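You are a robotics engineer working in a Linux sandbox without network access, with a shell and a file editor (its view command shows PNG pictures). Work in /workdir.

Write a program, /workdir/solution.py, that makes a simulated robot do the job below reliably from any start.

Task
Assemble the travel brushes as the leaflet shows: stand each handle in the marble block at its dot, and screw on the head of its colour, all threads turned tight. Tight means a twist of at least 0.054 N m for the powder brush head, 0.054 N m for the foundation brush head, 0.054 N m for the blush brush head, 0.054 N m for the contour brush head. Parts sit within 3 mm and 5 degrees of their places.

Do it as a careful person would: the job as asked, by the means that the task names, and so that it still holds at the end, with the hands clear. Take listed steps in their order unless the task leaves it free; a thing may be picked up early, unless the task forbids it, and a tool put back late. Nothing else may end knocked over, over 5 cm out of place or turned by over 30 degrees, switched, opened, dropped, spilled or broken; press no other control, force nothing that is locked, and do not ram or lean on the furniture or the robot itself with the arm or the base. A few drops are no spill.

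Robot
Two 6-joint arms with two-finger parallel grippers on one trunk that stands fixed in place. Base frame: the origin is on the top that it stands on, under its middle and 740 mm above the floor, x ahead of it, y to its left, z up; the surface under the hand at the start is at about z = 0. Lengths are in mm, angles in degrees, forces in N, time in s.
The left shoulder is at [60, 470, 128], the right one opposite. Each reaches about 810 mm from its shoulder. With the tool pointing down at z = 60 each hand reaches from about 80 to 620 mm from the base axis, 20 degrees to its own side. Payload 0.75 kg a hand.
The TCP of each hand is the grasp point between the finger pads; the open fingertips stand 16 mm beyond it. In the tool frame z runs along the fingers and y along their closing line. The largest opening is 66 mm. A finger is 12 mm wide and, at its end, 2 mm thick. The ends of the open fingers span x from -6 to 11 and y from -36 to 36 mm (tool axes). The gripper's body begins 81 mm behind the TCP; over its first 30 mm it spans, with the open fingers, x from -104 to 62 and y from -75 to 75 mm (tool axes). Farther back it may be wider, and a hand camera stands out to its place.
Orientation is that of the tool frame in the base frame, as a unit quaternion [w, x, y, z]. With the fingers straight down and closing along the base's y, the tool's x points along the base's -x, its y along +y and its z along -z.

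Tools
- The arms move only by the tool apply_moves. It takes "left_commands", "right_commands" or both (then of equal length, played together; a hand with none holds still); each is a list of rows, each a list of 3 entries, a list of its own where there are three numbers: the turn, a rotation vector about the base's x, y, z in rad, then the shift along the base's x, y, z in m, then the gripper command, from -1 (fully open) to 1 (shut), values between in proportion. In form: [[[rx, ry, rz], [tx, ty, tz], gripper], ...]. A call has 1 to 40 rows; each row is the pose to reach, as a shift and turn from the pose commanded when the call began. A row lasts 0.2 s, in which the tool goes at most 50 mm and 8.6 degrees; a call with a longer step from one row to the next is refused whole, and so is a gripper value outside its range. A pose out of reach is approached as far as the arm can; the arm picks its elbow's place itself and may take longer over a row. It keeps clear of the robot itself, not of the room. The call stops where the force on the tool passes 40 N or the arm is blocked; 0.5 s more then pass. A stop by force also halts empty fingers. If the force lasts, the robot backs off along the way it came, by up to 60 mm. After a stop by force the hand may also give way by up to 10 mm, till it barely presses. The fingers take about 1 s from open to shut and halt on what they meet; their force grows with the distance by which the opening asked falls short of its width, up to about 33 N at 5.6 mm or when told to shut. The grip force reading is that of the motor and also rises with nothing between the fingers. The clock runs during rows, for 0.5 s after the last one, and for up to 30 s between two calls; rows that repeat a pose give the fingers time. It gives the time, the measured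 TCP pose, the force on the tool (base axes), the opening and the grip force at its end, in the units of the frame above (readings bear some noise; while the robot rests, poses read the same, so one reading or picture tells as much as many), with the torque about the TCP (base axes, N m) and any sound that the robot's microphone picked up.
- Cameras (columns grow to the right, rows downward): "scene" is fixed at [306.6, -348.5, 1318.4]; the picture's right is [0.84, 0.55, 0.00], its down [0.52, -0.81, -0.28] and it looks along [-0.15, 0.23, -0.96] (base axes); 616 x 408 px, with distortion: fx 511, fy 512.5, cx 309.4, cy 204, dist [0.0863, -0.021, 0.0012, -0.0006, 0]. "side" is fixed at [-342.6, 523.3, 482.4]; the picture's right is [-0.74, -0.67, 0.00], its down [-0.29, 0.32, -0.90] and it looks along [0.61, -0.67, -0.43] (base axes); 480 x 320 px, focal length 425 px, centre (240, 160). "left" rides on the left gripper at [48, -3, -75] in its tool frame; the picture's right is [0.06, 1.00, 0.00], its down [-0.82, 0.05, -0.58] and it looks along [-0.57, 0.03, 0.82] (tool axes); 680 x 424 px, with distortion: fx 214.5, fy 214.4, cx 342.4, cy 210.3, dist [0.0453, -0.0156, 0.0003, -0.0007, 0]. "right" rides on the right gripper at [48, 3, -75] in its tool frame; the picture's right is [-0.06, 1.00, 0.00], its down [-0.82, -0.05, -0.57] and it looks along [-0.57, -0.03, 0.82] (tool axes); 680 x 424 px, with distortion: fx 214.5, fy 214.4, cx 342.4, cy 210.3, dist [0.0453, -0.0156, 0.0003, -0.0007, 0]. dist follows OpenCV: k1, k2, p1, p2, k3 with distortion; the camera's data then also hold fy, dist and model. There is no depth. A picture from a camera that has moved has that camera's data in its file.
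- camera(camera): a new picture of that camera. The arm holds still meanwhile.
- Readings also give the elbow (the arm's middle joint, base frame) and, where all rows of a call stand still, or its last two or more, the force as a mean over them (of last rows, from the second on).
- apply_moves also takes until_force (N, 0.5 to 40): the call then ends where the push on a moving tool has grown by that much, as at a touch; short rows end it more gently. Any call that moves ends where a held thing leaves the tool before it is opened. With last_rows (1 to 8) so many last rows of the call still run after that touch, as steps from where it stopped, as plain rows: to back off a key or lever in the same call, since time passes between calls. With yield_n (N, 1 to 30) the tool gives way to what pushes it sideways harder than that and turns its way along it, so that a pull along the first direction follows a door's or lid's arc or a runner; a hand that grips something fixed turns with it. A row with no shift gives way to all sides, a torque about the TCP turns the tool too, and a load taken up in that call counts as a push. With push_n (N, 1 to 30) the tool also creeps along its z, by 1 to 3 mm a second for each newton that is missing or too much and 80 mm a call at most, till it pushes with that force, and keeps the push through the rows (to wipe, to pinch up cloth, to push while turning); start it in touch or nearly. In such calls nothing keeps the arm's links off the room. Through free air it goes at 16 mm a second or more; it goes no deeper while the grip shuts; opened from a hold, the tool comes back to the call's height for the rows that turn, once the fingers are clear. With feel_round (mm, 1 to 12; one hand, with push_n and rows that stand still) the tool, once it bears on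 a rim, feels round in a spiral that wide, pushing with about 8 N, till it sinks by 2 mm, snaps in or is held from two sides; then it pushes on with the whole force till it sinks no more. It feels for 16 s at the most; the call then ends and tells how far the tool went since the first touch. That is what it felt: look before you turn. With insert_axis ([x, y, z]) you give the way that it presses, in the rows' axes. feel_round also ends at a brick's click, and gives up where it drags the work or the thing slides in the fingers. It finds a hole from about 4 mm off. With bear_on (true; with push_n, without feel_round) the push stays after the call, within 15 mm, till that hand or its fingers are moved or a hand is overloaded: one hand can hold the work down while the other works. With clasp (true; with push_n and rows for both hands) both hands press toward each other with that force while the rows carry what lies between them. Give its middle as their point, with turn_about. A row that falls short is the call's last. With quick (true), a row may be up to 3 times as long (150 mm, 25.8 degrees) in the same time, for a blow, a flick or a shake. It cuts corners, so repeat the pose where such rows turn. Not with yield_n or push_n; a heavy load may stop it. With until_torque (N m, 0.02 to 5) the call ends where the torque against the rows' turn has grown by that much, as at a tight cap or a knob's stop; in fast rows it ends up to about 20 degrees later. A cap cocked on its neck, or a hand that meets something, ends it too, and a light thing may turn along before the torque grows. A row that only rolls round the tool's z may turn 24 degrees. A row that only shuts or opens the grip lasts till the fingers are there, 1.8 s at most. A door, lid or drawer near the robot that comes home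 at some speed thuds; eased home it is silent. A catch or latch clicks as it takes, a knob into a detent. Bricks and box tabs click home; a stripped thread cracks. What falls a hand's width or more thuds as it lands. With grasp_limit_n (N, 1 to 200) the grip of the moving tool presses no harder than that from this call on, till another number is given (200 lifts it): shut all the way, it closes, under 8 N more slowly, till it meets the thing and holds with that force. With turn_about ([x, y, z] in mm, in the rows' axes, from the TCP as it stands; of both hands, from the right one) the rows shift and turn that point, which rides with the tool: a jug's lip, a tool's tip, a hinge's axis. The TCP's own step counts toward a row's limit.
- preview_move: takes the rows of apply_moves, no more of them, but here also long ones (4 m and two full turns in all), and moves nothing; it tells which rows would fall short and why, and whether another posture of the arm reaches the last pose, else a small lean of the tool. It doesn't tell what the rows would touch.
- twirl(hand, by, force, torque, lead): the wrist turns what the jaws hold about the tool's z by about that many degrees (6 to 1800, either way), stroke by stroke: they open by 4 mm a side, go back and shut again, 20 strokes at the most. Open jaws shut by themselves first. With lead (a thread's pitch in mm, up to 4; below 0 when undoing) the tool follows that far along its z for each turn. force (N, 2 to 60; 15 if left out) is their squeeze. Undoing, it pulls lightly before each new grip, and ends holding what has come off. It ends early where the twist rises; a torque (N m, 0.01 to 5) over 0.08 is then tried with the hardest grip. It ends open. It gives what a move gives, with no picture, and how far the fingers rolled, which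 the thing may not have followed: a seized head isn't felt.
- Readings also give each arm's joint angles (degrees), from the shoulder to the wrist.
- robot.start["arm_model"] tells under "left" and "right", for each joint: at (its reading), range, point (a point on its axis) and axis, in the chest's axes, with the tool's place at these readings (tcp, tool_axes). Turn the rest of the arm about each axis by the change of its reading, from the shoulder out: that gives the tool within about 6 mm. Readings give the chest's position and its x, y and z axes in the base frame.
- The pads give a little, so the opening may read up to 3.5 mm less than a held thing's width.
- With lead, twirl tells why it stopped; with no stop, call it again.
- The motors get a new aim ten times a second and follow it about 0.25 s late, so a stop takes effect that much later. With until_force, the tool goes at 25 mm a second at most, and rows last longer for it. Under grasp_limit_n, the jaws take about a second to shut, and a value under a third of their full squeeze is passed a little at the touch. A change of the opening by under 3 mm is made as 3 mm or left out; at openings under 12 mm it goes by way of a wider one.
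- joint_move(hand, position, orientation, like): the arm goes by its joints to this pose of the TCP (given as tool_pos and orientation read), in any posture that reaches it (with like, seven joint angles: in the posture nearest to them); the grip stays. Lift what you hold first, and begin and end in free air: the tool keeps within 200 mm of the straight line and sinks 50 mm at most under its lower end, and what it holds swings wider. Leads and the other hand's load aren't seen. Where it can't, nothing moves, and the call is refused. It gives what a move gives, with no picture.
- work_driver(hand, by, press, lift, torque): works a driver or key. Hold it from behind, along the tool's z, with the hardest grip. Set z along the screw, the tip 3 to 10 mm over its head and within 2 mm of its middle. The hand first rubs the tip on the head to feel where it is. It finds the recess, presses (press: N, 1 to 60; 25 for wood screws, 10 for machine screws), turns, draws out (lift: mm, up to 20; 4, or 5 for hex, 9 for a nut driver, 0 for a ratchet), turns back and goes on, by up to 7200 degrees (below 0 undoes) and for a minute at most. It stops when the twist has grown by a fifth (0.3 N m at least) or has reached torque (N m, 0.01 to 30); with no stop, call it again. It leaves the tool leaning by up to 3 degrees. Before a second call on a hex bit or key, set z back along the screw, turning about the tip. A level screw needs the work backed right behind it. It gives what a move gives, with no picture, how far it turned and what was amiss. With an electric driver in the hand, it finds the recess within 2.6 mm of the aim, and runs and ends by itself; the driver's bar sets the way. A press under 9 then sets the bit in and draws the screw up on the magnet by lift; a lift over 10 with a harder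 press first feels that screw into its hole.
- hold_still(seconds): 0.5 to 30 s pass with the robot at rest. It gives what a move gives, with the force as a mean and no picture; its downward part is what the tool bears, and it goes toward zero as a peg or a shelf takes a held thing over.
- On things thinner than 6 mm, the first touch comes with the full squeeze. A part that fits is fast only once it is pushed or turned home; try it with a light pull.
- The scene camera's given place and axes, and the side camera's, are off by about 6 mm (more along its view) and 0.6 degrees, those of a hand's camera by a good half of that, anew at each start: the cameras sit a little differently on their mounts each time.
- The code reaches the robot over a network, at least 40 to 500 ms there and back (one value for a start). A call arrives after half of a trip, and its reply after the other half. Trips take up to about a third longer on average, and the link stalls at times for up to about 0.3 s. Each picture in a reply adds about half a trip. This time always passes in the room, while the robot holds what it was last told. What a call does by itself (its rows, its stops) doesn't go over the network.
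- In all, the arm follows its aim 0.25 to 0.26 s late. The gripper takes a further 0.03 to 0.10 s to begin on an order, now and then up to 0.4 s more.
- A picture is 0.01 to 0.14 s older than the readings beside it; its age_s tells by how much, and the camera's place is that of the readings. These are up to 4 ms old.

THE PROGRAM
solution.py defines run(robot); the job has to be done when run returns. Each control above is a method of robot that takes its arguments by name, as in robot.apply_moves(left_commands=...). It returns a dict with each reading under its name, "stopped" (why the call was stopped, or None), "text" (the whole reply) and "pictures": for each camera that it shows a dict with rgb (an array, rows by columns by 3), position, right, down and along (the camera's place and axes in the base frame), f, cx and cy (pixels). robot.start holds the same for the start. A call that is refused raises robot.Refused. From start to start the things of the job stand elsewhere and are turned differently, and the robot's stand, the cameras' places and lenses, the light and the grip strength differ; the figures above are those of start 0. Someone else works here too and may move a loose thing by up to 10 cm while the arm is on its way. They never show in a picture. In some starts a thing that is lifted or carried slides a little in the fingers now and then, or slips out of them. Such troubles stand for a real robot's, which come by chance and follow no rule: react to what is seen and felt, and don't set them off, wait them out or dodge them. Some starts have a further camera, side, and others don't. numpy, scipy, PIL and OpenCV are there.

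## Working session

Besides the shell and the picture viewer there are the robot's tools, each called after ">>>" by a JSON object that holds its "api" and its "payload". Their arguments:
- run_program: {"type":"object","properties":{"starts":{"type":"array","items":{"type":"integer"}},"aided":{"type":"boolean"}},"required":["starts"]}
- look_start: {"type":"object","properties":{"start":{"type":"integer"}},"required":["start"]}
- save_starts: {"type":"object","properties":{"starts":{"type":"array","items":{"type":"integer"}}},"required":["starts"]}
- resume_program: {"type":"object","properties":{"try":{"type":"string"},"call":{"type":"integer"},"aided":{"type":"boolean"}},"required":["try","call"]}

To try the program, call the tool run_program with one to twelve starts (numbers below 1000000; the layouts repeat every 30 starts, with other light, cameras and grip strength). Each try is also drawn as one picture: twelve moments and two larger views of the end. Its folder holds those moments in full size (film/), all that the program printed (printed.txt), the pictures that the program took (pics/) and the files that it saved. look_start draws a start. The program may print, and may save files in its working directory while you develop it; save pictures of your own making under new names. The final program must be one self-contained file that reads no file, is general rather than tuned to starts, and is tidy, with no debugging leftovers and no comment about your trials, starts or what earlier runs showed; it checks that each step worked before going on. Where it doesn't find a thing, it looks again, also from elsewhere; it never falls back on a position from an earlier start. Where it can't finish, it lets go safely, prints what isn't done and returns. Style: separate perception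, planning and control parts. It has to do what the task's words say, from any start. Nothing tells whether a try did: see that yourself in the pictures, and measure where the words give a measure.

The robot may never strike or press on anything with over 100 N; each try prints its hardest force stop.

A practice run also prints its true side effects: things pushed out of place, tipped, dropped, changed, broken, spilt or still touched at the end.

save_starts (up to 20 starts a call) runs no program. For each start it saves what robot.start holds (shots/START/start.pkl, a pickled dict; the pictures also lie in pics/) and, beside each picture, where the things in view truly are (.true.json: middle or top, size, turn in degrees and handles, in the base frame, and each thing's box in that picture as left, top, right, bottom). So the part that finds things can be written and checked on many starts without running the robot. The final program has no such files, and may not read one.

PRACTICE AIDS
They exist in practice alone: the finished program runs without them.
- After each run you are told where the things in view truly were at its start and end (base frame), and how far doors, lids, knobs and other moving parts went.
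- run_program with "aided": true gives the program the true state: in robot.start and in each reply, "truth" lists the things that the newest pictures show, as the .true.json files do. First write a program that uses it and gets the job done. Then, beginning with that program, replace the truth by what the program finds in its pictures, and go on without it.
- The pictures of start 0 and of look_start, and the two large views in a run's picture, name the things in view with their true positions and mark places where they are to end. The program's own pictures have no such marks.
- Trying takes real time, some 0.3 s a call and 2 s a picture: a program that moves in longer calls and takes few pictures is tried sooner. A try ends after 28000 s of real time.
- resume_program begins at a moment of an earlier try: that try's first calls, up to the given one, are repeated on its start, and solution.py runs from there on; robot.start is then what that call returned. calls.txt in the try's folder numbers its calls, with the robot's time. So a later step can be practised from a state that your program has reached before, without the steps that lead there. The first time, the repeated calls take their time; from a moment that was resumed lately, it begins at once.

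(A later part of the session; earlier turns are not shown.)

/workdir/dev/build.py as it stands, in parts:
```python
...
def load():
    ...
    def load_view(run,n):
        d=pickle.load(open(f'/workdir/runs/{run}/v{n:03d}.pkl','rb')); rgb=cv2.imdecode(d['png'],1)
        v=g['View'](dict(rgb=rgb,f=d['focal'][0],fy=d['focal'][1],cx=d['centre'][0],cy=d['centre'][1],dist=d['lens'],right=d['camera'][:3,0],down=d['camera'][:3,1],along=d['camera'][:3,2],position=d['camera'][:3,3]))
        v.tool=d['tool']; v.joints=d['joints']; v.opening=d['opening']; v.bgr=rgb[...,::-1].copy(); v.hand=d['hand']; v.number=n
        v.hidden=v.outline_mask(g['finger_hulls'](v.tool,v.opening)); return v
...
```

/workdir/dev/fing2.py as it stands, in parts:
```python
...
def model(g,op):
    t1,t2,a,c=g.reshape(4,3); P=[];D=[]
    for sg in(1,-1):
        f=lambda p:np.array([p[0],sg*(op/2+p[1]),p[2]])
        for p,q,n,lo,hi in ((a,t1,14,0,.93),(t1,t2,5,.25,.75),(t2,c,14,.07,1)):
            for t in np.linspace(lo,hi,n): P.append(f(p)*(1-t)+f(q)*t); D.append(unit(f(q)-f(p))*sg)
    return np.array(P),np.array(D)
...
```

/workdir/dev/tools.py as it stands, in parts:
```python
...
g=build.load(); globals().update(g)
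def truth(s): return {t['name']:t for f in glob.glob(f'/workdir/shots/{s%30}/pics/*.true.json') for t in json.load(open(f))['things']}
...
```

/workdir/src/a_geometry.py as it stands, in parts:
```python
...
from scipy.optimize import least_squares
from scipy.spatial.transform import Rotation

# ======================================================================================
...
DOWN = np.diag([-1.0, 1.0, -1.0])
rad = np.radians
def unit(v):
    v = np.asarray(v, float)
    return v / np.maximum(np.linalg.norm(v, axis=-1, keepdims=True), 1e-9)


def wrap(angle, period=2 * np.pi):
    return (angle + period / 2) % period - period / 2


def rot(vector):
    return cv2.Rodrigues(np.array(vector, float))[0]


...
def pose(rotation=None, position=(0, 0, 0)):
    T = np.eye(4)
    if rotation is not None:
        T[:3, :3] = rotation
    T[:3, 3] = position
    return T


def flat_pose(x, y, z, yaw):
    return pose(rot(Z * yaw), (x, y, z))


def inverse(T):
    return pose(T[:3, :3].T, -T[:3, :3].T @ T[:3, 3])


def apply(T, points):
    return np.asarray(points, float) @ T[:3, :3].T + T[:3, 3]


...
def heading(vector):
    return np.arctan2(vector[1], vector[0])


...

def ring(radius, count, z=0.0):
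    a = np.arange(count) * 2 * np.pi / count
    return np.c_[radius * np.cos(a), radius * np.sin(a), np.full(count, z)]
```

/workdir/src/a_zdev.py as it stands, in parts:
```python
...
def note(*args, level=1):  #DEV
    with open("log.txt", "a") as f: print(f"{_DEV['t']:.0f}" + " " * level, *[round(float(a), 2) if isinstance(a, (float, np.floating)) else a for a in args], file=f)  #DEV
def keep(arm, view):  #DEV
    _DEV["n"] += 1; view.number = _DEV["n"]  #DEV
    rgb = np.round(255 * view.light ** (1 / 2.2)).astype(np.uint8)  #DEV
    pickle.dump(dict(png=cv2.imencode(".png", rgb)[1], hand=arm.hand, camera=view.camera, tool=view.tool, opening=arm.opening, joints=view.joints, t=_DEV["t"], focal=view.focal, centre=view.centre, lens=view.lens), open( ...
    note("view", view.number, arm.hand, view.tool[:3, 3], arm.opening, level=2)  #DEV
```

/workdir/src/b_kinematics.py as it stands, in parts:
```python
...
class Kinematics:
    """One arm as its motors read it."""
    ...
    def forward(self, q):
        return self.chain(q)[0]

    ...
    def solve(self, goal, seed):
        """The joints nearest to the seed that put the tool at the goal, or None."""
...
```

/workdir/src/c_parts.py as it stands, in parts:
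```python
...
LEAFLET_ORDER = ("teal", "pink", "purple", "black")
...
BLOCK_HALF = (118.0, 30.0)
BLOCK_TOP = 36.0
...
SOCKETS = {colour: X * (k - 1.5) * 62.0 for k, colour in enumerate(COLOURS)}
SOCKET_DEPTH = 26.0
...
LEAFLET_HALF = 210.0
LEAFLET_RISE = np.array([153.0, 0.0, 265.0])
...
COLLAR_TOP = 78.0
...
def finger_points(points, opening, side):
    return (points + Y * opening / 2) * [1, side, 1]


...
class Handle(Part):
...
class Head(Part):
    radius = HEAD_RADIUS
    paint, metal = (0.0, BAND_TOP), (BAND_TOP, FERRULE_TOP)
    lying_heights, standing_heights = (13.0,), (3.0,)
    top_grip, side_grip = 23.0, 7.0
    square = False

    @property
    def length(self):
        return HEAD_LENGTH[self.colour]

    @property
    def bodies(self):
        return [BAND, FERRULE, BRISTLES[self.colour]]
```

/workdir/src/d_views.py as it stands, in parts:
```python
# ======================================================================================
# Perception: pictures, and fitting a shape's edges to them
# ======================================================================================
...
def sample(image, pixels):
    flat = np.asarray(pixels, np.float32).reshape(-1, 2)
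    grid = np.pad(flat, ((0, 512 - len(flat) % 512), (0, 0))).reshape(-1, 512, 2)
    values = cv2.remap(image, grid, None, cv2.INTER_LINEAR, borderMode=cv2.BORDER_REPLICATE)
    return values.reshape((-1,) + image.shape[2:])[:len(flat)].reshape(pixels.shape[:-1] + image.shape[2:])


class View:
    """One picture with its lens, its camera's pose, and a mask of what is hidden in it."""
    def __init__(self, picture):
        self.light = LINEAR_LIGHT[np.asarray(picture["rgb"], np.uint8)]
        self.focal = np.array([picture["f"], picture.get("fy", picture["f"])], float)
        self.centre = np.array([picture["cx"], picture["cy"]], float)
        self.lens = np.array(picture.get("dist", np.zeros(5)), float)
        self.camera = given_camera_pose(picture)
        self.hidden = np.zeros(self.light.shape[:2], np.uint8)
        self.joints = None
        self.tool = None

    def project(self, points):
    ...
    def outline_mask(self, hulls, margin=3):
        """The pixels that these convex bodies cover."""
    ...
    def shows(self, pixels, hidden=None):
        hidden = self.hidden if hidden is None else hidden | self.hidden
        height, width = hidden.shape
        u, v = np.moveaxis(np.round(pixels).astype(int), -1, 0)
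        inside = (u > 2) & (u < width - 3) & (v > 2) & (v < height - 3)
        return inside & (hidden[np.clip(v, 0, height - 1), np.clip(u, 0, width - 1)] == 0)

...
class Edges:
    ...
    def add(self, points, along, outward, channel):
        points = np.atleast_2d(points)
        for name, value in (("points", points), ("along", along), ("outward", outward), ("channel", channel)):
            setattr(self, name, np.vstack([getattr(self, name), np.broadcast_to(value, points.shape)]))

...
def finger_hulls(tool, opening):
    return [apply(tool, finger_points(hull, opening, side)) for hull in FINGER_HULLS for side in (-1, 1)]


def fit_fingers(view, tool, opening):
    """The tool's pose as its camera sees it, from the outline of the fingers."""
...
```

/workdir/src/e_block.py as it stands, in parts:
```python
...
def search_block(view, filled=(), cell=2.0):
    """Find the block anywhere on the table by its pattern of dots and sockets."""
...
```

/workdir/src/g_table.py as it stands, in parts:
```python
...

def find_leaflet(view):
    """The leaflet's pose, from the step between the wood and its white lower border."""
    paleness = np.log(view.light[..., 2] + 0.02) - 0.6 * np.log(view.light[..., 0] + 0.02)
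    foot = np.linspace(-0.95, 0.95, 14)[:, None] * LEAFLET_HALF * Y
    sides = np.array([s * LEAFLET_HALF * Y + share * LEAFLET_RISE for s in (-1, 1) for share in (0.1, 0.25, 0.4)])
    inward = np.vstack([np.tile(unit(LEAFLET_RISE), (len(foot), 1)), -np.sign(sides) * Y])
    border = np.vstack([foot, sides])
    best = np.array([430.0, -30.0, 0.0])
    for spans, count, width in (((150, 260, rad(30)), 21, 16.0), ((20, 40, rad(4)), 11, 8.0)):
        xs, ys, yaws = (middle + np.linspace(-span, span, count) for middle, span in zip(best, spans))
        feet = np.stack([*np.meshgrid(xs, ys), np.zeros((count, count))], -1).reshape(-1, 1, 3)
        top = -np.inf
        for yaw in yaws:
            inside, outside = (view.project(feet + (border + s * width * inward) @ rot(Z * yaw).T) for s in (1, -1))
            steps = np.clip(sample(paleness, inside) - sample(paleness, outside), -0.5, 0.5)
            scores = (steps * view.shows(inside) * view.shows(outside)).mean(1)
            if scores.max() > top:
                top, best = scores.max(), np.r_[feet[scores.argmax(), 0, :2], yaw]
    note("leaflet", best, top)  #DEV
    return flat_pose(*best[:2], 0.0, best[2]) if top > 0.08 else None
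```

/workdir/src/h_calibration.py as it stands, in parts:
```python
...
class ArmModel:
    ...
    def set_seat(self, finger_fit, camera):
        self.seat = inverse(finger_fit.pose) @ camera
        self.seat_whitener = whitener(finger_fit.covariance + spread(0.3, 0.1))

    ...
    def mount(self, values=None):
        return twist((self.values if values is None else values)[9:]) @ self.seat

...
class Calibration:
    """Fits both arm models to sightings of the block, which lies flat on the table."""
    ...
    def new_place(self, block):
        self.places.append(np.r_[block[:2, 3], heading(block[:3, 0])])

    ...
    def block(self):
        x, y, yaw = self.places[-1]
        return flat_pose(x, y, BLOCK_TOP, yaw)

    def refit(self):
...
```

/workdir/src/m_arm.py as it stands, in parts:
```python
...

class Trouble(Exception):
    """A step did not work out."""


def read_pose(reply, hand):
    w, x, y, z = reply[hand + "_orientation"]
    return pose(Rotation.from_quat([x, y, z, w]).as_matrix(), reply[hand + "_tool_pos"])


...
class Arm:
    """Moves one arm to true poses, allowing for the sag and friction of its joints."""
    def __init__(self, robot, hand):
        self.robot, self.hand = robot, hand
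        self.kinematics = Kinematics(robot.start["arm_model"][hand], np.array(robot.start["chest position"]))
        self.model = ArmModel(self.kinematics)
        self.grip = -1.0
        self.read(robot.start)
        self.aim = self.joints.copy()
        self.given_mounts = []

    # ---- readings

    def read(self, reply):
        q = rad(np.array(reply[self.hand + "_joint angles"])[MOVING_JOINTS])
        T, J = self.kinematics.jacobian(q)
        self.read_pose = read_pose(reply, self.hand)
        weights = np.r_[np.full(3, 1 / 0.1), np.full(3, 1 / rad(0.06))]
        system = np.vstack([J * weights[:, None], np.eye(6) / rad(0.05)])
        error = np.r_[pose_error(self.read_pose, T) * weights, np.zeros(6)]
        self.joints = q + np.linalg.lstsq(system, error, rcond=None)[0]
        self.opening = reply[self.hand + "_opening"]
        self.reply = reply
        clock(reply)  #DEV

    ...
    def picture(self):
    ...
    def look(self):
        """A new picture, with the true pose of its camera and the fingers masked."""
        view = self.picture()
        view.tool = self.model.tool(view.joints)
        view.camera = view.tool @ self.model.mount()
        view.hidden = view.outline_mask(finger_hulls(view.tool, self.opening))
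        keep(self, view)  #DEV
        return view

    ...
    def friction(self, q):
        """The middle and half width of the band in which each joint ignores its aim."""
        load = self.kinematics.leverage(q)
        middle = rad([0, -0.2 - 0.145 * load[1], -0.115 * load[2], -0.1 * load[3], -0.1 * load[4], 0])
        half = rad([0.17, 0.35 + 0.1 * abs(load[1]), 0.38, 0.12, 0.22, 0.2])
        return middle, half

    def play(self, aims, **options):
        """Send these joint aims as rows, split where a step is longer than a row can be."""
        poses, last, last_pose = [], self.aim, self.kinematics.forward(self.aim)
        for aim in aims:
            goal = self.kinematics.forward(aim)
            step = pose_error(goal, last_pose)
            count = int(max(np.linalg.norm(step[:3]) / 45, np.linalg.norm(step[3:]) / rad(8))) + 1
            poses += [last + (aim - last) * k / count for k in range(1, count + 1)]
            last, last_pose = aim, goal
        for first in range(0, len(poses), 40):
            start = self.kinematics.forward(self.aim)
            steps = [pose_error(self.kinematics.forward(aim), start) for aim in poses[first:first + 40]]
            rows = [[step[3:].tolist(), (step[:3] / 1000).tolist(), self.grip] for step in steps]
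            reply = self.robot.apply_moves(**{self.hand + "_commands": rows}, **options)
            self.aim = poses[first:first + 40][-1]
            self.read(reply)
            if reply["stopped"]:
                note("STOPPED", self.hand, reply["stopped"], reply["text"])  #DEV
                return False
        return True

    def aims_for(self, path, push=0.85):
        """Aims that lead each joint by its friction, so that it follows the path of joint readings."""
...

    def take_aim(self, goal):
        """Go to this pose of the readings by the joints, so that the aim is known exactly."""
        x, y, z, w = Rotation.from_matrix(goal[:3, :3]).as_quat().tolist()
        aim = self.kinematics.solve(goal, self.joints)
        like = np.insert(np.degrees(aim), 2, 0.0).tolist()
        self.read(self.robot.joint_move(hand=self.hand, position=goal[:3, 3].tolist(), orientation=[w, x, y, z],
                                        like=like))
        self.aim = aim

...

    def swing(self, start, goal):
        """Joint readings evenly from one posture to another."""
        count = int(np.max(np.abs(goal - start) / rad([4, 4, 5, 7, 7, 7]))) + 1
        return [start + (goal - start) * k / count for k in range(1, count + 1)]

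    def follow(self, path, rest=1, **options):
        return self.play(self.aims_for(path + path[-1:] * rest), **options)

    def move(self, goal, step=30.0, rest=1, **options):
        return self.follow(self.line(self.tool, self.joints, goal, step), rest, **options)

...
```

```bash
cd /workdir
python3 - <<'E'
s=open('/workdir/src/g_table.py').read()
a=s.index('def find_leaflet')
s=s[:a]+'''def find_leaflet(views):
    """The leaflet's pose, from the step between the wood and its white lower border."""
    foot = np.linspace(-0.95, 0.95, 14)[:, None] * LEAFLET_HALF * Y
    sides = np.array([s * LEAFLET_HALF * Y + share * LEAFLET_RISE for s in (-1, 1) for share in (0.1, 0.25, 0.4)])
    inward = np.vstack([np.tile(unit(LEAFLET_RISE), (len(foot), 1)), -np.sign(sides) * Y])
    border = np.vstack([foot, sides])
    paleness = [np.log(view.light[..., 2] + 0.02) - 0.6 * np.log(view.light[..., 0] + 0.02) for view in views]

    def score(feet, yaw, width):
        total, count = 0.0, 4.0
        for view, pale in zip(views, paleness):
            inside, outside = (view.project(feet + (border + s * width * inward) @ rot(Z * yaw).T) for s in (1, -1))
            seen = view.shows(inside) & view.shows(outside)
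            total = total + (np.clip(sample(pale, inside) - sample(pale, outside), -0.5, 0.5) * seen).sum(1)
            count = count + seen.sum(1)
        return total / count

    best = np.array([430.0, -30.0, 0.0])
    for spans, count, width in (((150, 260, rad(30)), 21, 16.0), ((20, 40, rad(4)), 11, 8.0)):
        xs, ys, yaws = (middle + np.linspace(-span, span, count) for middle, span in zip(best, spans))
        feet = np.stack([*np.meshgrid(xs, ys), np.zeros((count, count))], -1).reshape(-1, 1, 3)
        scores = np.array([score(feet, yaw, width) for yaw in yaws])
        turn, place = np.unravel_index(scores.argmax(), scores.shape)
        best = np.r_[feet[place, 0, :2], yaws[turn]]
    note("leaflet", best, scores.max())  #DEV
    return flat_pose(*best[:2], 0.0, best[2]) if scores.max() > 0.12 else None
'''
open('/workdir/src/g_table.py','w').write(s)
s=open('/workdir/src/c_parts.py').read()
s=s.replace("top_grip, side_grip = 23.0, 7.0","top_grip, side_grip = 24.0, 7.0")
open('/workdir/src/c_parts.py','w').write(s)
s=open('/workdir/src/m_arm.py').read()
s=s.replace('''class Trouble(Exception):
    """A step did not work out."""


''','')
s=s.replace('''        self.given_mounts = []
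''','''        self.given_mounts = []
        self.white = np.ones(3)
        self.held, self.hold = None, None
''')
s=s.replace('''        view.hidden = view.outline_mask(finger_hulls(view.tool, self.opening))
''','''        view.hidden = view.outline_mask(finger_hulls(view.tool, self.opening))
        view.white = self.white
''')
s=s.replace('''                note("STOPPED", self.hand, reply["stopped"], reply["text"])  #DEV
                return False
        return True
''','''                note("STOPPED", self.hand, reply["stopped"], reply["text"])  #DEV
                self.aim = self.joints.copy()
                raise Stopped(f"the {self.hand} arm {reply['stopped']}")
''')
s=s.replace('''    def take_aim(self, goal):
        """Go to this pose of the readings by the joints, so that the aim is known exactly."""
        x, y, z, w = Rotation.from_matrix(goal[:3, :3]).as_quat().tolist()
        aim = self.kinematics.solve(goal, self.joints)
''','''    def take_aim(self):
        """Give the motors the present posture as their aim, so that the aim is known exactly."""
        aim = self.joints + self.friction(self.joints)[0]
        goal = self.kinematics.forward(aim)
        x, y, z, w = Rotation.from_matrix(goal[:3, :3]).as_quat().tolist()
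''')
a=s.index('    def swing(self'); b=s.index('    def follow(')
s=s[:a]+s[b:]
s=s.replace("return self.play(self.aims_for(path","self.play(self.aims_for(path").replace("return self.follow(self.line","self.follow(self.line")
open('/workdir/src/m_arm.py','w').write(s)
s=open('/workdir/src/a_geometry.py').read()
s=s.replace('''from scipy.spatial.transform import Rotation
''','''from scipy.spatial.distance import cdist
from scipy.spatial.transform import Rotation


class Trouble(Exception):
    """A step did not work out."""


class Stopped(Trouble):
    """The robot ended a move early."""

''')
s=s.replace('''def ring(''','''def downward(yaw, pitch=0.0):
    """A tool that points down, then leans its fingers toward the side that has no camera."""
    return rot(Z * yaw) @ rot(-Y * pitch) @ DOWN


def ring(''')
open('/workdir/src/a_geometry.py','w').write(s)
s=open('/workdir/src/d_views.py').read()
s=s.replace('''        self.joints = None
''','''        self.white = np.ones(3)
        self.joints = None
''')
open('/workdir/src/d_views.py','w').write(s)
s=open('/workdir/src/a_zdev.py').read()
s=s.replace("lens=view.lens)","lens=view.lens, white=view.white)")
open('/workdir/src/a_zdev.py','w').write(s)
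s=open('/workdir/dev/build.py').read()
s=s.replace("v.number=n","v.number=n; v.white=d.get('white',v.white)")
open('/workdir/dev/build.py','w').write(s)
E
git init -q 2>/dev/null; mv src/b_kinematics.py src/i_kinematics.py
cat > src/j_planning.py <<'E'
# ======================================================================================
# Planning: what stands where, and clear ways between
# ======================================================================================

SIDE = {"left": 1, "right": -1}
ELBOW_ROOM = {"left": 595.0, "right": 670.0}        # how far to its side an upper arm may lean back
POST = (np.array([0.0, 0.0, 0.0]), np.array([-110.0, 0.0, 450.0]), 45.0)
TRAVEL_HEIGHT = 125.0


def dotted(*corners, spacing=14.0):
    """Points along a chain of straight lines."""
    corners = np.array(corners, float)
    return np.vstack([np.linspace(a, b, int(np.linalg.norm(b - a) / spacing) + 2)
                      for a, b in zip(corners, corners[1:])])


FINGER_POINTS = np.vstack([
    dotted([8.6, 1, 16.5], [15, 17, -18], [20, 31, -46], [22, 42, -46], [22, 42, -81]),
    dotted([-1.5, 1, 16], [-19, 17, -32], [-30, 31, -60], [-30, 42, -60], [-30, 42, -81])])
PALM_POINTS = np.vstack(
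    [dotted([-104, s * 35, z], [-40, s * 75, z], [30, s * 75, z], [69, s * 25, z], [69, 0, z])
     for s in (-1, 1) for z in (-81, -120)]
    + [dotted([-104, y, -81], [60, y, -81]) for y in (-30, 0, 30)]
    + [dotted([66, -22, -62], [66, 22, -62]), ring(40, 8, -160), ring(40, 8, -200)])


def capsule_distance(points, a, b, radius):
    share = np.clip((points - a) @ (b - a) / ((b - a) @ (b - a)), 0, 1)
    return np.linalg.norm(points - a - share[:, None] * (b - a), axis=1) - radius


def box_distance(excess):
    return np.linalg.norm(np.maximum(excess, 0), axis=1) + np.minimum(excess.max(1), 0)


class Table:
    """The things on the table, as last seen."""

    def __init__(self):
        self.block = None
        self.leaflet = None
        self.handles = {colour: Handle(colour) for colour in LEAFLET_ORDER}
        self.heads = {colour: Head(colour) for colour in LEAFLET_ORDER}
        self.parts = [*self.handles.values(), *self.heads.values()]

    def place_of(self, part):
        """The pose in which a part is to end."""
        height = -SOCKET_DEPTH + (0.0 if isinstance(part, Handle) else COLLAR_TOP)
        return self.block @ pose(None, SOCKETS[part.colour] + Z * height)

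    def set_block(self, block):
        self.block = block
        for part in self.parts:
            if part.in_place:
                part.pose = self.place_of(part)

    def distance(self, points, ignore=()):
        """How near these points come to anything."""
        distances = [points[:, 2], capsule_distance(points, *POST)]
        if self.block is not None:
            local = apply(inverse(self.block), points)
            distances.append(box_distance(np.c_[np.abs(local[:, :2]) - BLOCK_HALF, local[:, 2]]))
        if self.leaflet is not None:
            local = apply(inverse(self.leaflet), points)
            distances.append(box_distance(np.c_[local @ unit(np.cross(LEAFLET_RISE, Y)),
                                                np.abs(local[:, 1]) - LEAFLET_HALF, local[:, 2] - LEAFLET_RISE[2]]))
        for part in self.parts:
            if part.pose is not None and part not in ignore:
                ends = apply(part.pose, [Z * 8, Z * (part.length - 8)])
                distances.append(capsule_distance(points, *ends, part.radius + 2))
        return min(distance.min() for distance in distances)


def hand_points(opening):
    return np.vstack([PALM_POINTS] + [finger_points(FINGER_POINTS, opening, side) for side in (-1, 1)])


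def swing(start, goal):
    """Joint readings evenly from one posture to another."""
    count = int(np.max(np.abs(goal - start) / rad([4, 4, 5, 7, 7, 7]))) + 1
    return [start + (goal - start) * k / count for k in range(1, count + 1)]


class Planner:
    """Finds postures and routes for one arm that keep clear of the table's things and of the other hand."""

    def __init__(self, arm, other, table):
        self.arm, self.other, self.table = arm, other, table

    def posture(self, goal, seed=None, roll_slack=0.0):
        """Joint readings for a true pose of the tool, or None. The wrist may fall short by `roll_slack`."""
        limits = self.arm.kinematics.limits + rad([[2, -2], [2, -2], [10, -2], [2, -2], [3, -3], [2, -2]])
        if seed is None:
            bearing = -heading(goal[:3, 3] - self.arm.kinematics.shoulder)
            seed = np.r_[bearing, rad([5, 95, 0, 80]), wrap(bearing - heading(-goal[:3, 0]))]
        q = self.arm.model.solve(goal, seed)
        if q is None:
            return None
        q[5] = wrap(q[5])
        within = np.clip(q, *limits.T)
        return within if np.all(np.abs(within - q) <= [0, 0, 0, 0, 0, roll_slack]) else None

    def shape(self, opening=None):
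        """Points of the hand and of what it holds, in the tool frame."""
        arm = self.arm
        points = hand_points(arm.opening if opening is None else opening)
        if arm.held is not None:
            rims = [ring(arm.held.radius, 6, z) for z in np.linspace(0, arm.held.length, 5)]
            points = np.vstack([points, apply(arm.hold, np.vstack(rims))])
        return points

    def clearance(self, q, shape, ignore=(), other_hand=True):
        """The least gap between the arm in this posture and anything else; also its tool and lowest point."""
        arm, other = self.arm, self.other
        tool = arm.model.tool(q)
        points = apply(tool, shape)
        back = 15 * np.cos(q[1]) - 310 * np.sin(q[1])
        side = SIDE[arm.hand]
        elbow = side * (arm.kinematics.shoulder[1] + back * np.sin(q[0])) + 45 * abs(np.cos(q[0]))
        gap = min(self.table.distance(points, [*ignore, arm.held, other.held]), ELBOW_ROOM[arm.hand] - elbow)
        if other_hand and np.linalg.norm(tool[:3, 3] - self.other_tool[:3, 3]) < 450:
            gap = min(gap, cdist(points, apply(self.other_tool, hand_points(other.opening))).min() - 5)
        return gap, tool[:3, 3], points[:, 2].min()

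    @property
    def other_tool(self):
        return self.other.tool

    def detours(self, q):
        """Postures from which this one is well approached."""
        tool = self.arm.model.tool(q)
        outward = unit((tool[:3, 3] - self.arm.kinematics.shoulder) * [1, 1, 0])
        across = np.cross(Z, outward)
        found = [q]
        for up, out, aside, lean in ((45, 0, 0, 0), (110, 0, 0, 0), (70, 45, 0, 0), (140, 90, 0, 0), (45, 0, 0, 15),
                                     (110, 0, 0, 30), (10, -20, 80, 0), (10, -20, -80, 0)):
            goal = pose(rot(-across * rad(lean)) @ tool[:3, :3], tool[:3, 3] + Z * up + outward * out + across * aside)
            via = self.posture(goal, q, rad(10))
            if via is not None and abs(via[5] - q[5]) < 1:
                found.append(via)
        return found

    def route(self, goal, ignore=()):
        """A clear path of joint readings to this posture. It keeps high between its ends."""
        start, shape = self.arm.joints, self.shape()
        ends = [self.clearance(q, shape, ignore) for q in (start, goal)]
        least = min(ends[0][0], ends[1][0], 8.0) - 3.0
        legs = {}

        def leg(a, b):
            key = a.tobytes() + b.tobytes()
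            if key not in legs:
                path, shortfall = swing(a, b), 0.0
                for q in path:
                    gap, place, low = self.clearance(q, shape, ignore)
                    wanted = min(25.0, *(end[0] + 0.2 * np.linalg.norm(place - end[1]) for end in ends))
                    height = min(TRAVEL_HEIGHT, *(end[2] + 0.7 * np.linalg.norm((place - end[1])[:2]) for end in ends))
                    shortfall = max(shortfall, wanted - gap, (height - low) / 4, np.inf if gap < least else 0)
                    if shortfall == np.inf:
                        break
                legs[key] = (path if np.any(a != b) else [], shortfall)
            return legs[key]

        def length(stops):
            return sum(len(swing(a, b)) for a, b in zip(stops, stops[1:]))

        best, best_cost = None, np.inf
        arrivals = self.detours(goal)
        for stops in sorted(([start, a, b, goal] for a in self.detours(start) for b in arrivals), key=length):
            if length(stops) >= best_cost:
                break
            paths, shortfalls = zip(*(leg(a, b) for a, b in zip(stops, stops[1:])))
            cost = length(stops) + 3 * max(shortfalls)
            if cost < best_cost:
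                best, best_cost = sum(paths, []), cost
        if best is None:
            raise Trouble(f"the {self.arm.hand} arm has no clear way")
        note("route", self.arm.hand, len(best), best_cost, [round(e[0], 1) for e in ends], np.degrees(goal), level=2)  #DEV
        return best or [goal]

    def vantage(self, target, yaw, pitch, distance, least_gap=20.0):
        """The posture whose camera sees the target clear of the fingers, or None."""
        R = downward(yaw, pitch)
        q = self.posture(pose(R, target - R @ (np.array([48.0, 0, -75]) + unit([-0.25, 0, 1]) * distance)))
        return q if q is not None and self.clearance(q, self.shape())[0] >= least_gap else None
E
cat > src/n_job.py <<'E'
# ======================================================================================
# Control: the job
# ======================================================================================


class Job:
    def __init__(self, robot):
        self.robot = robot
        self.table = Table()
        self.left, self.right = self.arms = Arm(robot, "left"), Arm(robot, "right")
        for arm, other in (self.arms, self.arms[::-1]):
            arm.planner = Planner(arm, other, self.table)

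    def travel(self, arm, q, ignore=()):
        arm.follow(arm.planner.route(q, ignore))

    def park(self, arm):
        side = SIDE[arm.hand]
        self.travel(arm, arm.planner.posture(pose(downward(rad(-20 * side)), (330, 370 * side, 215))))

    def get_bearings(self):
        scene = [View(self.robot.start["pictures"]["scene"])]
        self.table.leaflet = find_leaflet(scene)
        for arm in self.arms:
            arm.take_aim()
            self.park(arm)
            view = arm.picture()
            fit = fit_fingers(view, arm.kinematics.forward(view.joints), arm.opening)
            note("fingers", fit.share, (inverse(fit.pose) @ view.camera)[:3, 3])  #DEV
            arm.model.set_seat(fit, view.camera)
        scene = [View(self.robot.camera(camera="scene")["pictures"]["scene"])]
        self.table.leaflet = find_leaflet(scene)
        calibration = Calibration({arm.hand: arm.model for arm in self.arms})
        views = []
        for arm in self.arms:
            side, whites = SIDE[arm.hand], []
            for yaw, pitch, distance in ((-85, 25, 310), (-90, 5, 240), (-150, 10, 210), (-75, 35, 190), (-10, 10, 210), (-45, 0, 180)):
                middle = np.array([250.0, 30.0, BLOCK_TOP]) if self.table.block is None else self.table.block[:3, 3]
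                for back in (0, 30, 60, 100):
                    q = arm.planner.vantage(middle + Y * side * back, rad(yaw * side), rad(pitch), distance)
                    if q is not None:
                        break
                else:
                    continue
                self.travel(arm, q)
                view = arm.look()
                fit = search_block(view)
                views.append((arm, view))
                note("block", fit and (fit.matched, round(fit.share, 2), fit.pose[:3, 3], np.degrees(heading(fit.pose[:3, 0])).round(1)))  #DEV
                if fit:
                    if not calibration.places:
                        calibration.new_place(fit.pose)
                    calibration.add(arm.hand, view, fit)
                    self.table.set_block(flat_pose(*fit.pose[:2, 3], BLOCK_TOP, heading(fit.pose[:3, 0])))
                    whites.append(marble_colour(view, fit.pose))
            arm.white = np.median(whites, axis=0)
            note("white", np.array(whites).ravel())  #DEV
            calibration.refit()
            self.park(arm)
        self.table.set_block(calibration.block())
        for arm, view in views:
            view.camera = arm.model.tool(view.joints) @ arm.model.mount()
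        self.table.leaflet = find_leaflet(scene + [view for _, view in views])
        pickle.dump(calibration, open("cal.pkl", "wb")) if False else None  #DEV
E
cat >> src/e_block.py <<'E'


def marble_colour(view, block):
    """The tint of the block's top, which is taken for white."""
    spots = np.array([[x, y, 0] for x in (-62, 0, 62) for y in range(-24, 25, 6)], float)
    pixels = view.project(apply(block, spots))
    light = sample(view.light, pixels)[view.shows(pixels)] + 1e-3
    return np.median(light / light[:, 1:2], axis=0) if len(light) else np.ones(3)
E
cat > dev/exp3.py <<'E'
def run(robot):
    job=Job(robot); job.get_bearings()
    T={t['name']:t for t in (robot.start['truth'] if isinstance(robot.start['truth'],list) else robot.start['truth']['things'])}
    for arm,views in((job.left,[(250,240,-90,15,290),(250,200,180,10,270),(250,300,-60,10,250)]),(job.right,[(280,-240,90,25,260),(280,-240,30,25,230),(280,-240,170,25,230)])):
        for x,y,yaw,pitch,d in views:
            q=arm.planner.vantage(np.array([x,y,15.]),rad(yaw),rad(pitch),d)
            note('survey',arm.hand,x,y,yaw,q is not None)
            if q is not None: job.travel(arm,q); arm.look()
        job.park(arm)
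E
cat > dev/fake.py <<'E'
"""A kinematic stand-in for the robot: catches crashes in planning code."""
from tools import *
class Fake:
    class Refused(Exception): pass
    def __init__(s,n):
        s.start=pickle.load(open(f'/workdir/shots/{n}/start.pkl','rb')); s.state=dict(s.start); s.start['truth']=list(truth(n).values())
        s.K={h:Kinematics(s.start['arm_model'][h],np.array(s.start['chest position'])) for h in('left','right')}
        s.q={h:s.K[h].home.copy() for h in s.K}; s.t=0
    def reply(s):
        for h in s.K:
            T=s.K[h].forward(s.q[h]); x,y,z,w=Rotation.from_matrix(T[:3,:3]).as_quat()
            s.state.update({h+'_tool_pos':T[:3,3],h+'_orientation':[w,x,y,z],h+'_joint angles':np.insert(np.degrees(s.q[h]),2,0)})
        s.state['time']=s.t; return dict(s.state)
    def joint_move(s,hand,position,orientation,like): return s.reply()
    def apply_moves(s,**k):
        for h in s.K:
            if h+'_commands' in k:
                T=s.K[h].forward(s.q[h])
                for r,t,gr in k[h+'_commands']: s.q[h]=s.K[h].solve(pose(rot(r)@T[:3,:3],T[:3,3]+np.array(t)*1000),s.q[h]); s.t+=.2
                s.state[h+'_opening']=33*(1-gr)
        s.t+=.7; return s.reply()
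    def camera(s,camera): return dict(pictures={camera:s.start['pictures'][camera]})
E
cat > /tmp/z.py <<'E'
import sys; sys.path.insert(0,'/workdir/dev')
from fake import *
import time
g['LEVEL']=0
for n in range(0,30,3):
  r=Fake(n); job=Job(r); B=truth(n)['marble block']; job.table.leaflet=find_leaflet([View(r.start['pictures']['scene'])]); t=time.time(); out=[]
  job.table.set_block(flat_pose(*B['centre'][:2],36,rad(B['yaw'])))
  for arm in job.arms: job.park(arm)
  for arm in job.arms:
    side=SIDE[arm.hand]
    for yaw, pitch, distance in ((-85, 25, 310), (-90, 5, 240), (-150, 10, 210), (-75, 35, 190), (-10, 10, 210), (-45, 0, 180)):
        for back in (0,30,60,100):
            q = arm.planner.vantage(job.table.block[:3,3] + Y * side * back, rad(yaw * side), rad(pitch), distance)
            if q is not None: break
        out.append(back if q is not None else '-')
        if q is not None: job.travel(arm,q)
    job.park(arm)
  for arm,views in((job.left,[(250,240,-90,15,290),(250,200,180,10,270),(250,300,-60,10,250)]),(job.right,[(280,-240,90,25,260),(280,-240,30,25,230),(280,-240,170,25,230)])):
        for x,y,yaw,pitch,d in views:
            q=arm.planner.vantage(np.array([x,y,15.]),rad(yaw),rad(pitch),d); out.append(q is not None)
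  print(n,out,round(r.t),round(time.time()-t,1))
E
python3 /tmp/z.py
```

```text
0 [0, 0, 0, 0, 0, 0, 0, 0, 0, 0, 0, 30, False, True, False, True, True, True] 51 1.2
3 [100, 0, 0, '-', 0, 0, 0, 100, 100, 0, 100, '-', False, True, False, True, True, True] 48 1.3
6 ['-', 0, 0, 0, 0, 0, 0, 0, 0, 0, 0, 30, False, True, False, True, True, True] 49 1.1
9 [0, 0, 0, 0, 0, 0, 0, 0, 0, 0, 0, 0, False, True, False, True, True, True] 51 1.2
12 [0, 0, 0, 0, 0, 0, 0, 0, 0, 0, 0, 0, False, True, False, True, True, True] 49 1.3
15 [0, 0, 30, 0, 0, 30, 0, 0, 0, 0, 0, 0, False, True, False, True, True, True] 51 1.3
18 ['-', 0, 0, 0, 0, 0, 0, 0, 30, 0, 0, 30, False, True, False, True, True, True] 48 1.2
21 [0, 0, 0, 0, 0, 0, 0, 0, 0, 0, 0, 0, False, True, False, True, True, True] 51 1.2
24 [0, 0, 30, 0, 0, 30, 0, 0, 0, 0, 0, 0, False, True, False, True, True, True] 53 1.3
27 [0, 0, 0, 0, 0, 0, 0, 0, 0, 0, 0, 0, False, True, False, True, True, True] 49 1.6
```

```bash
cd /workdir && sed -i 's/(250,240,-90,15,290),(250,200,180,10,270),(250,300,-60,10,250)/(250,220,180,10,270),(250,250,135,10,260),(250,250,95,20,260)/' dev/exp3.py && sed -i '/pickle.dump(calibration/d' src/n_job.py && python3 dev/build.py dev/exp3.py
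```

```text
(no output)
```

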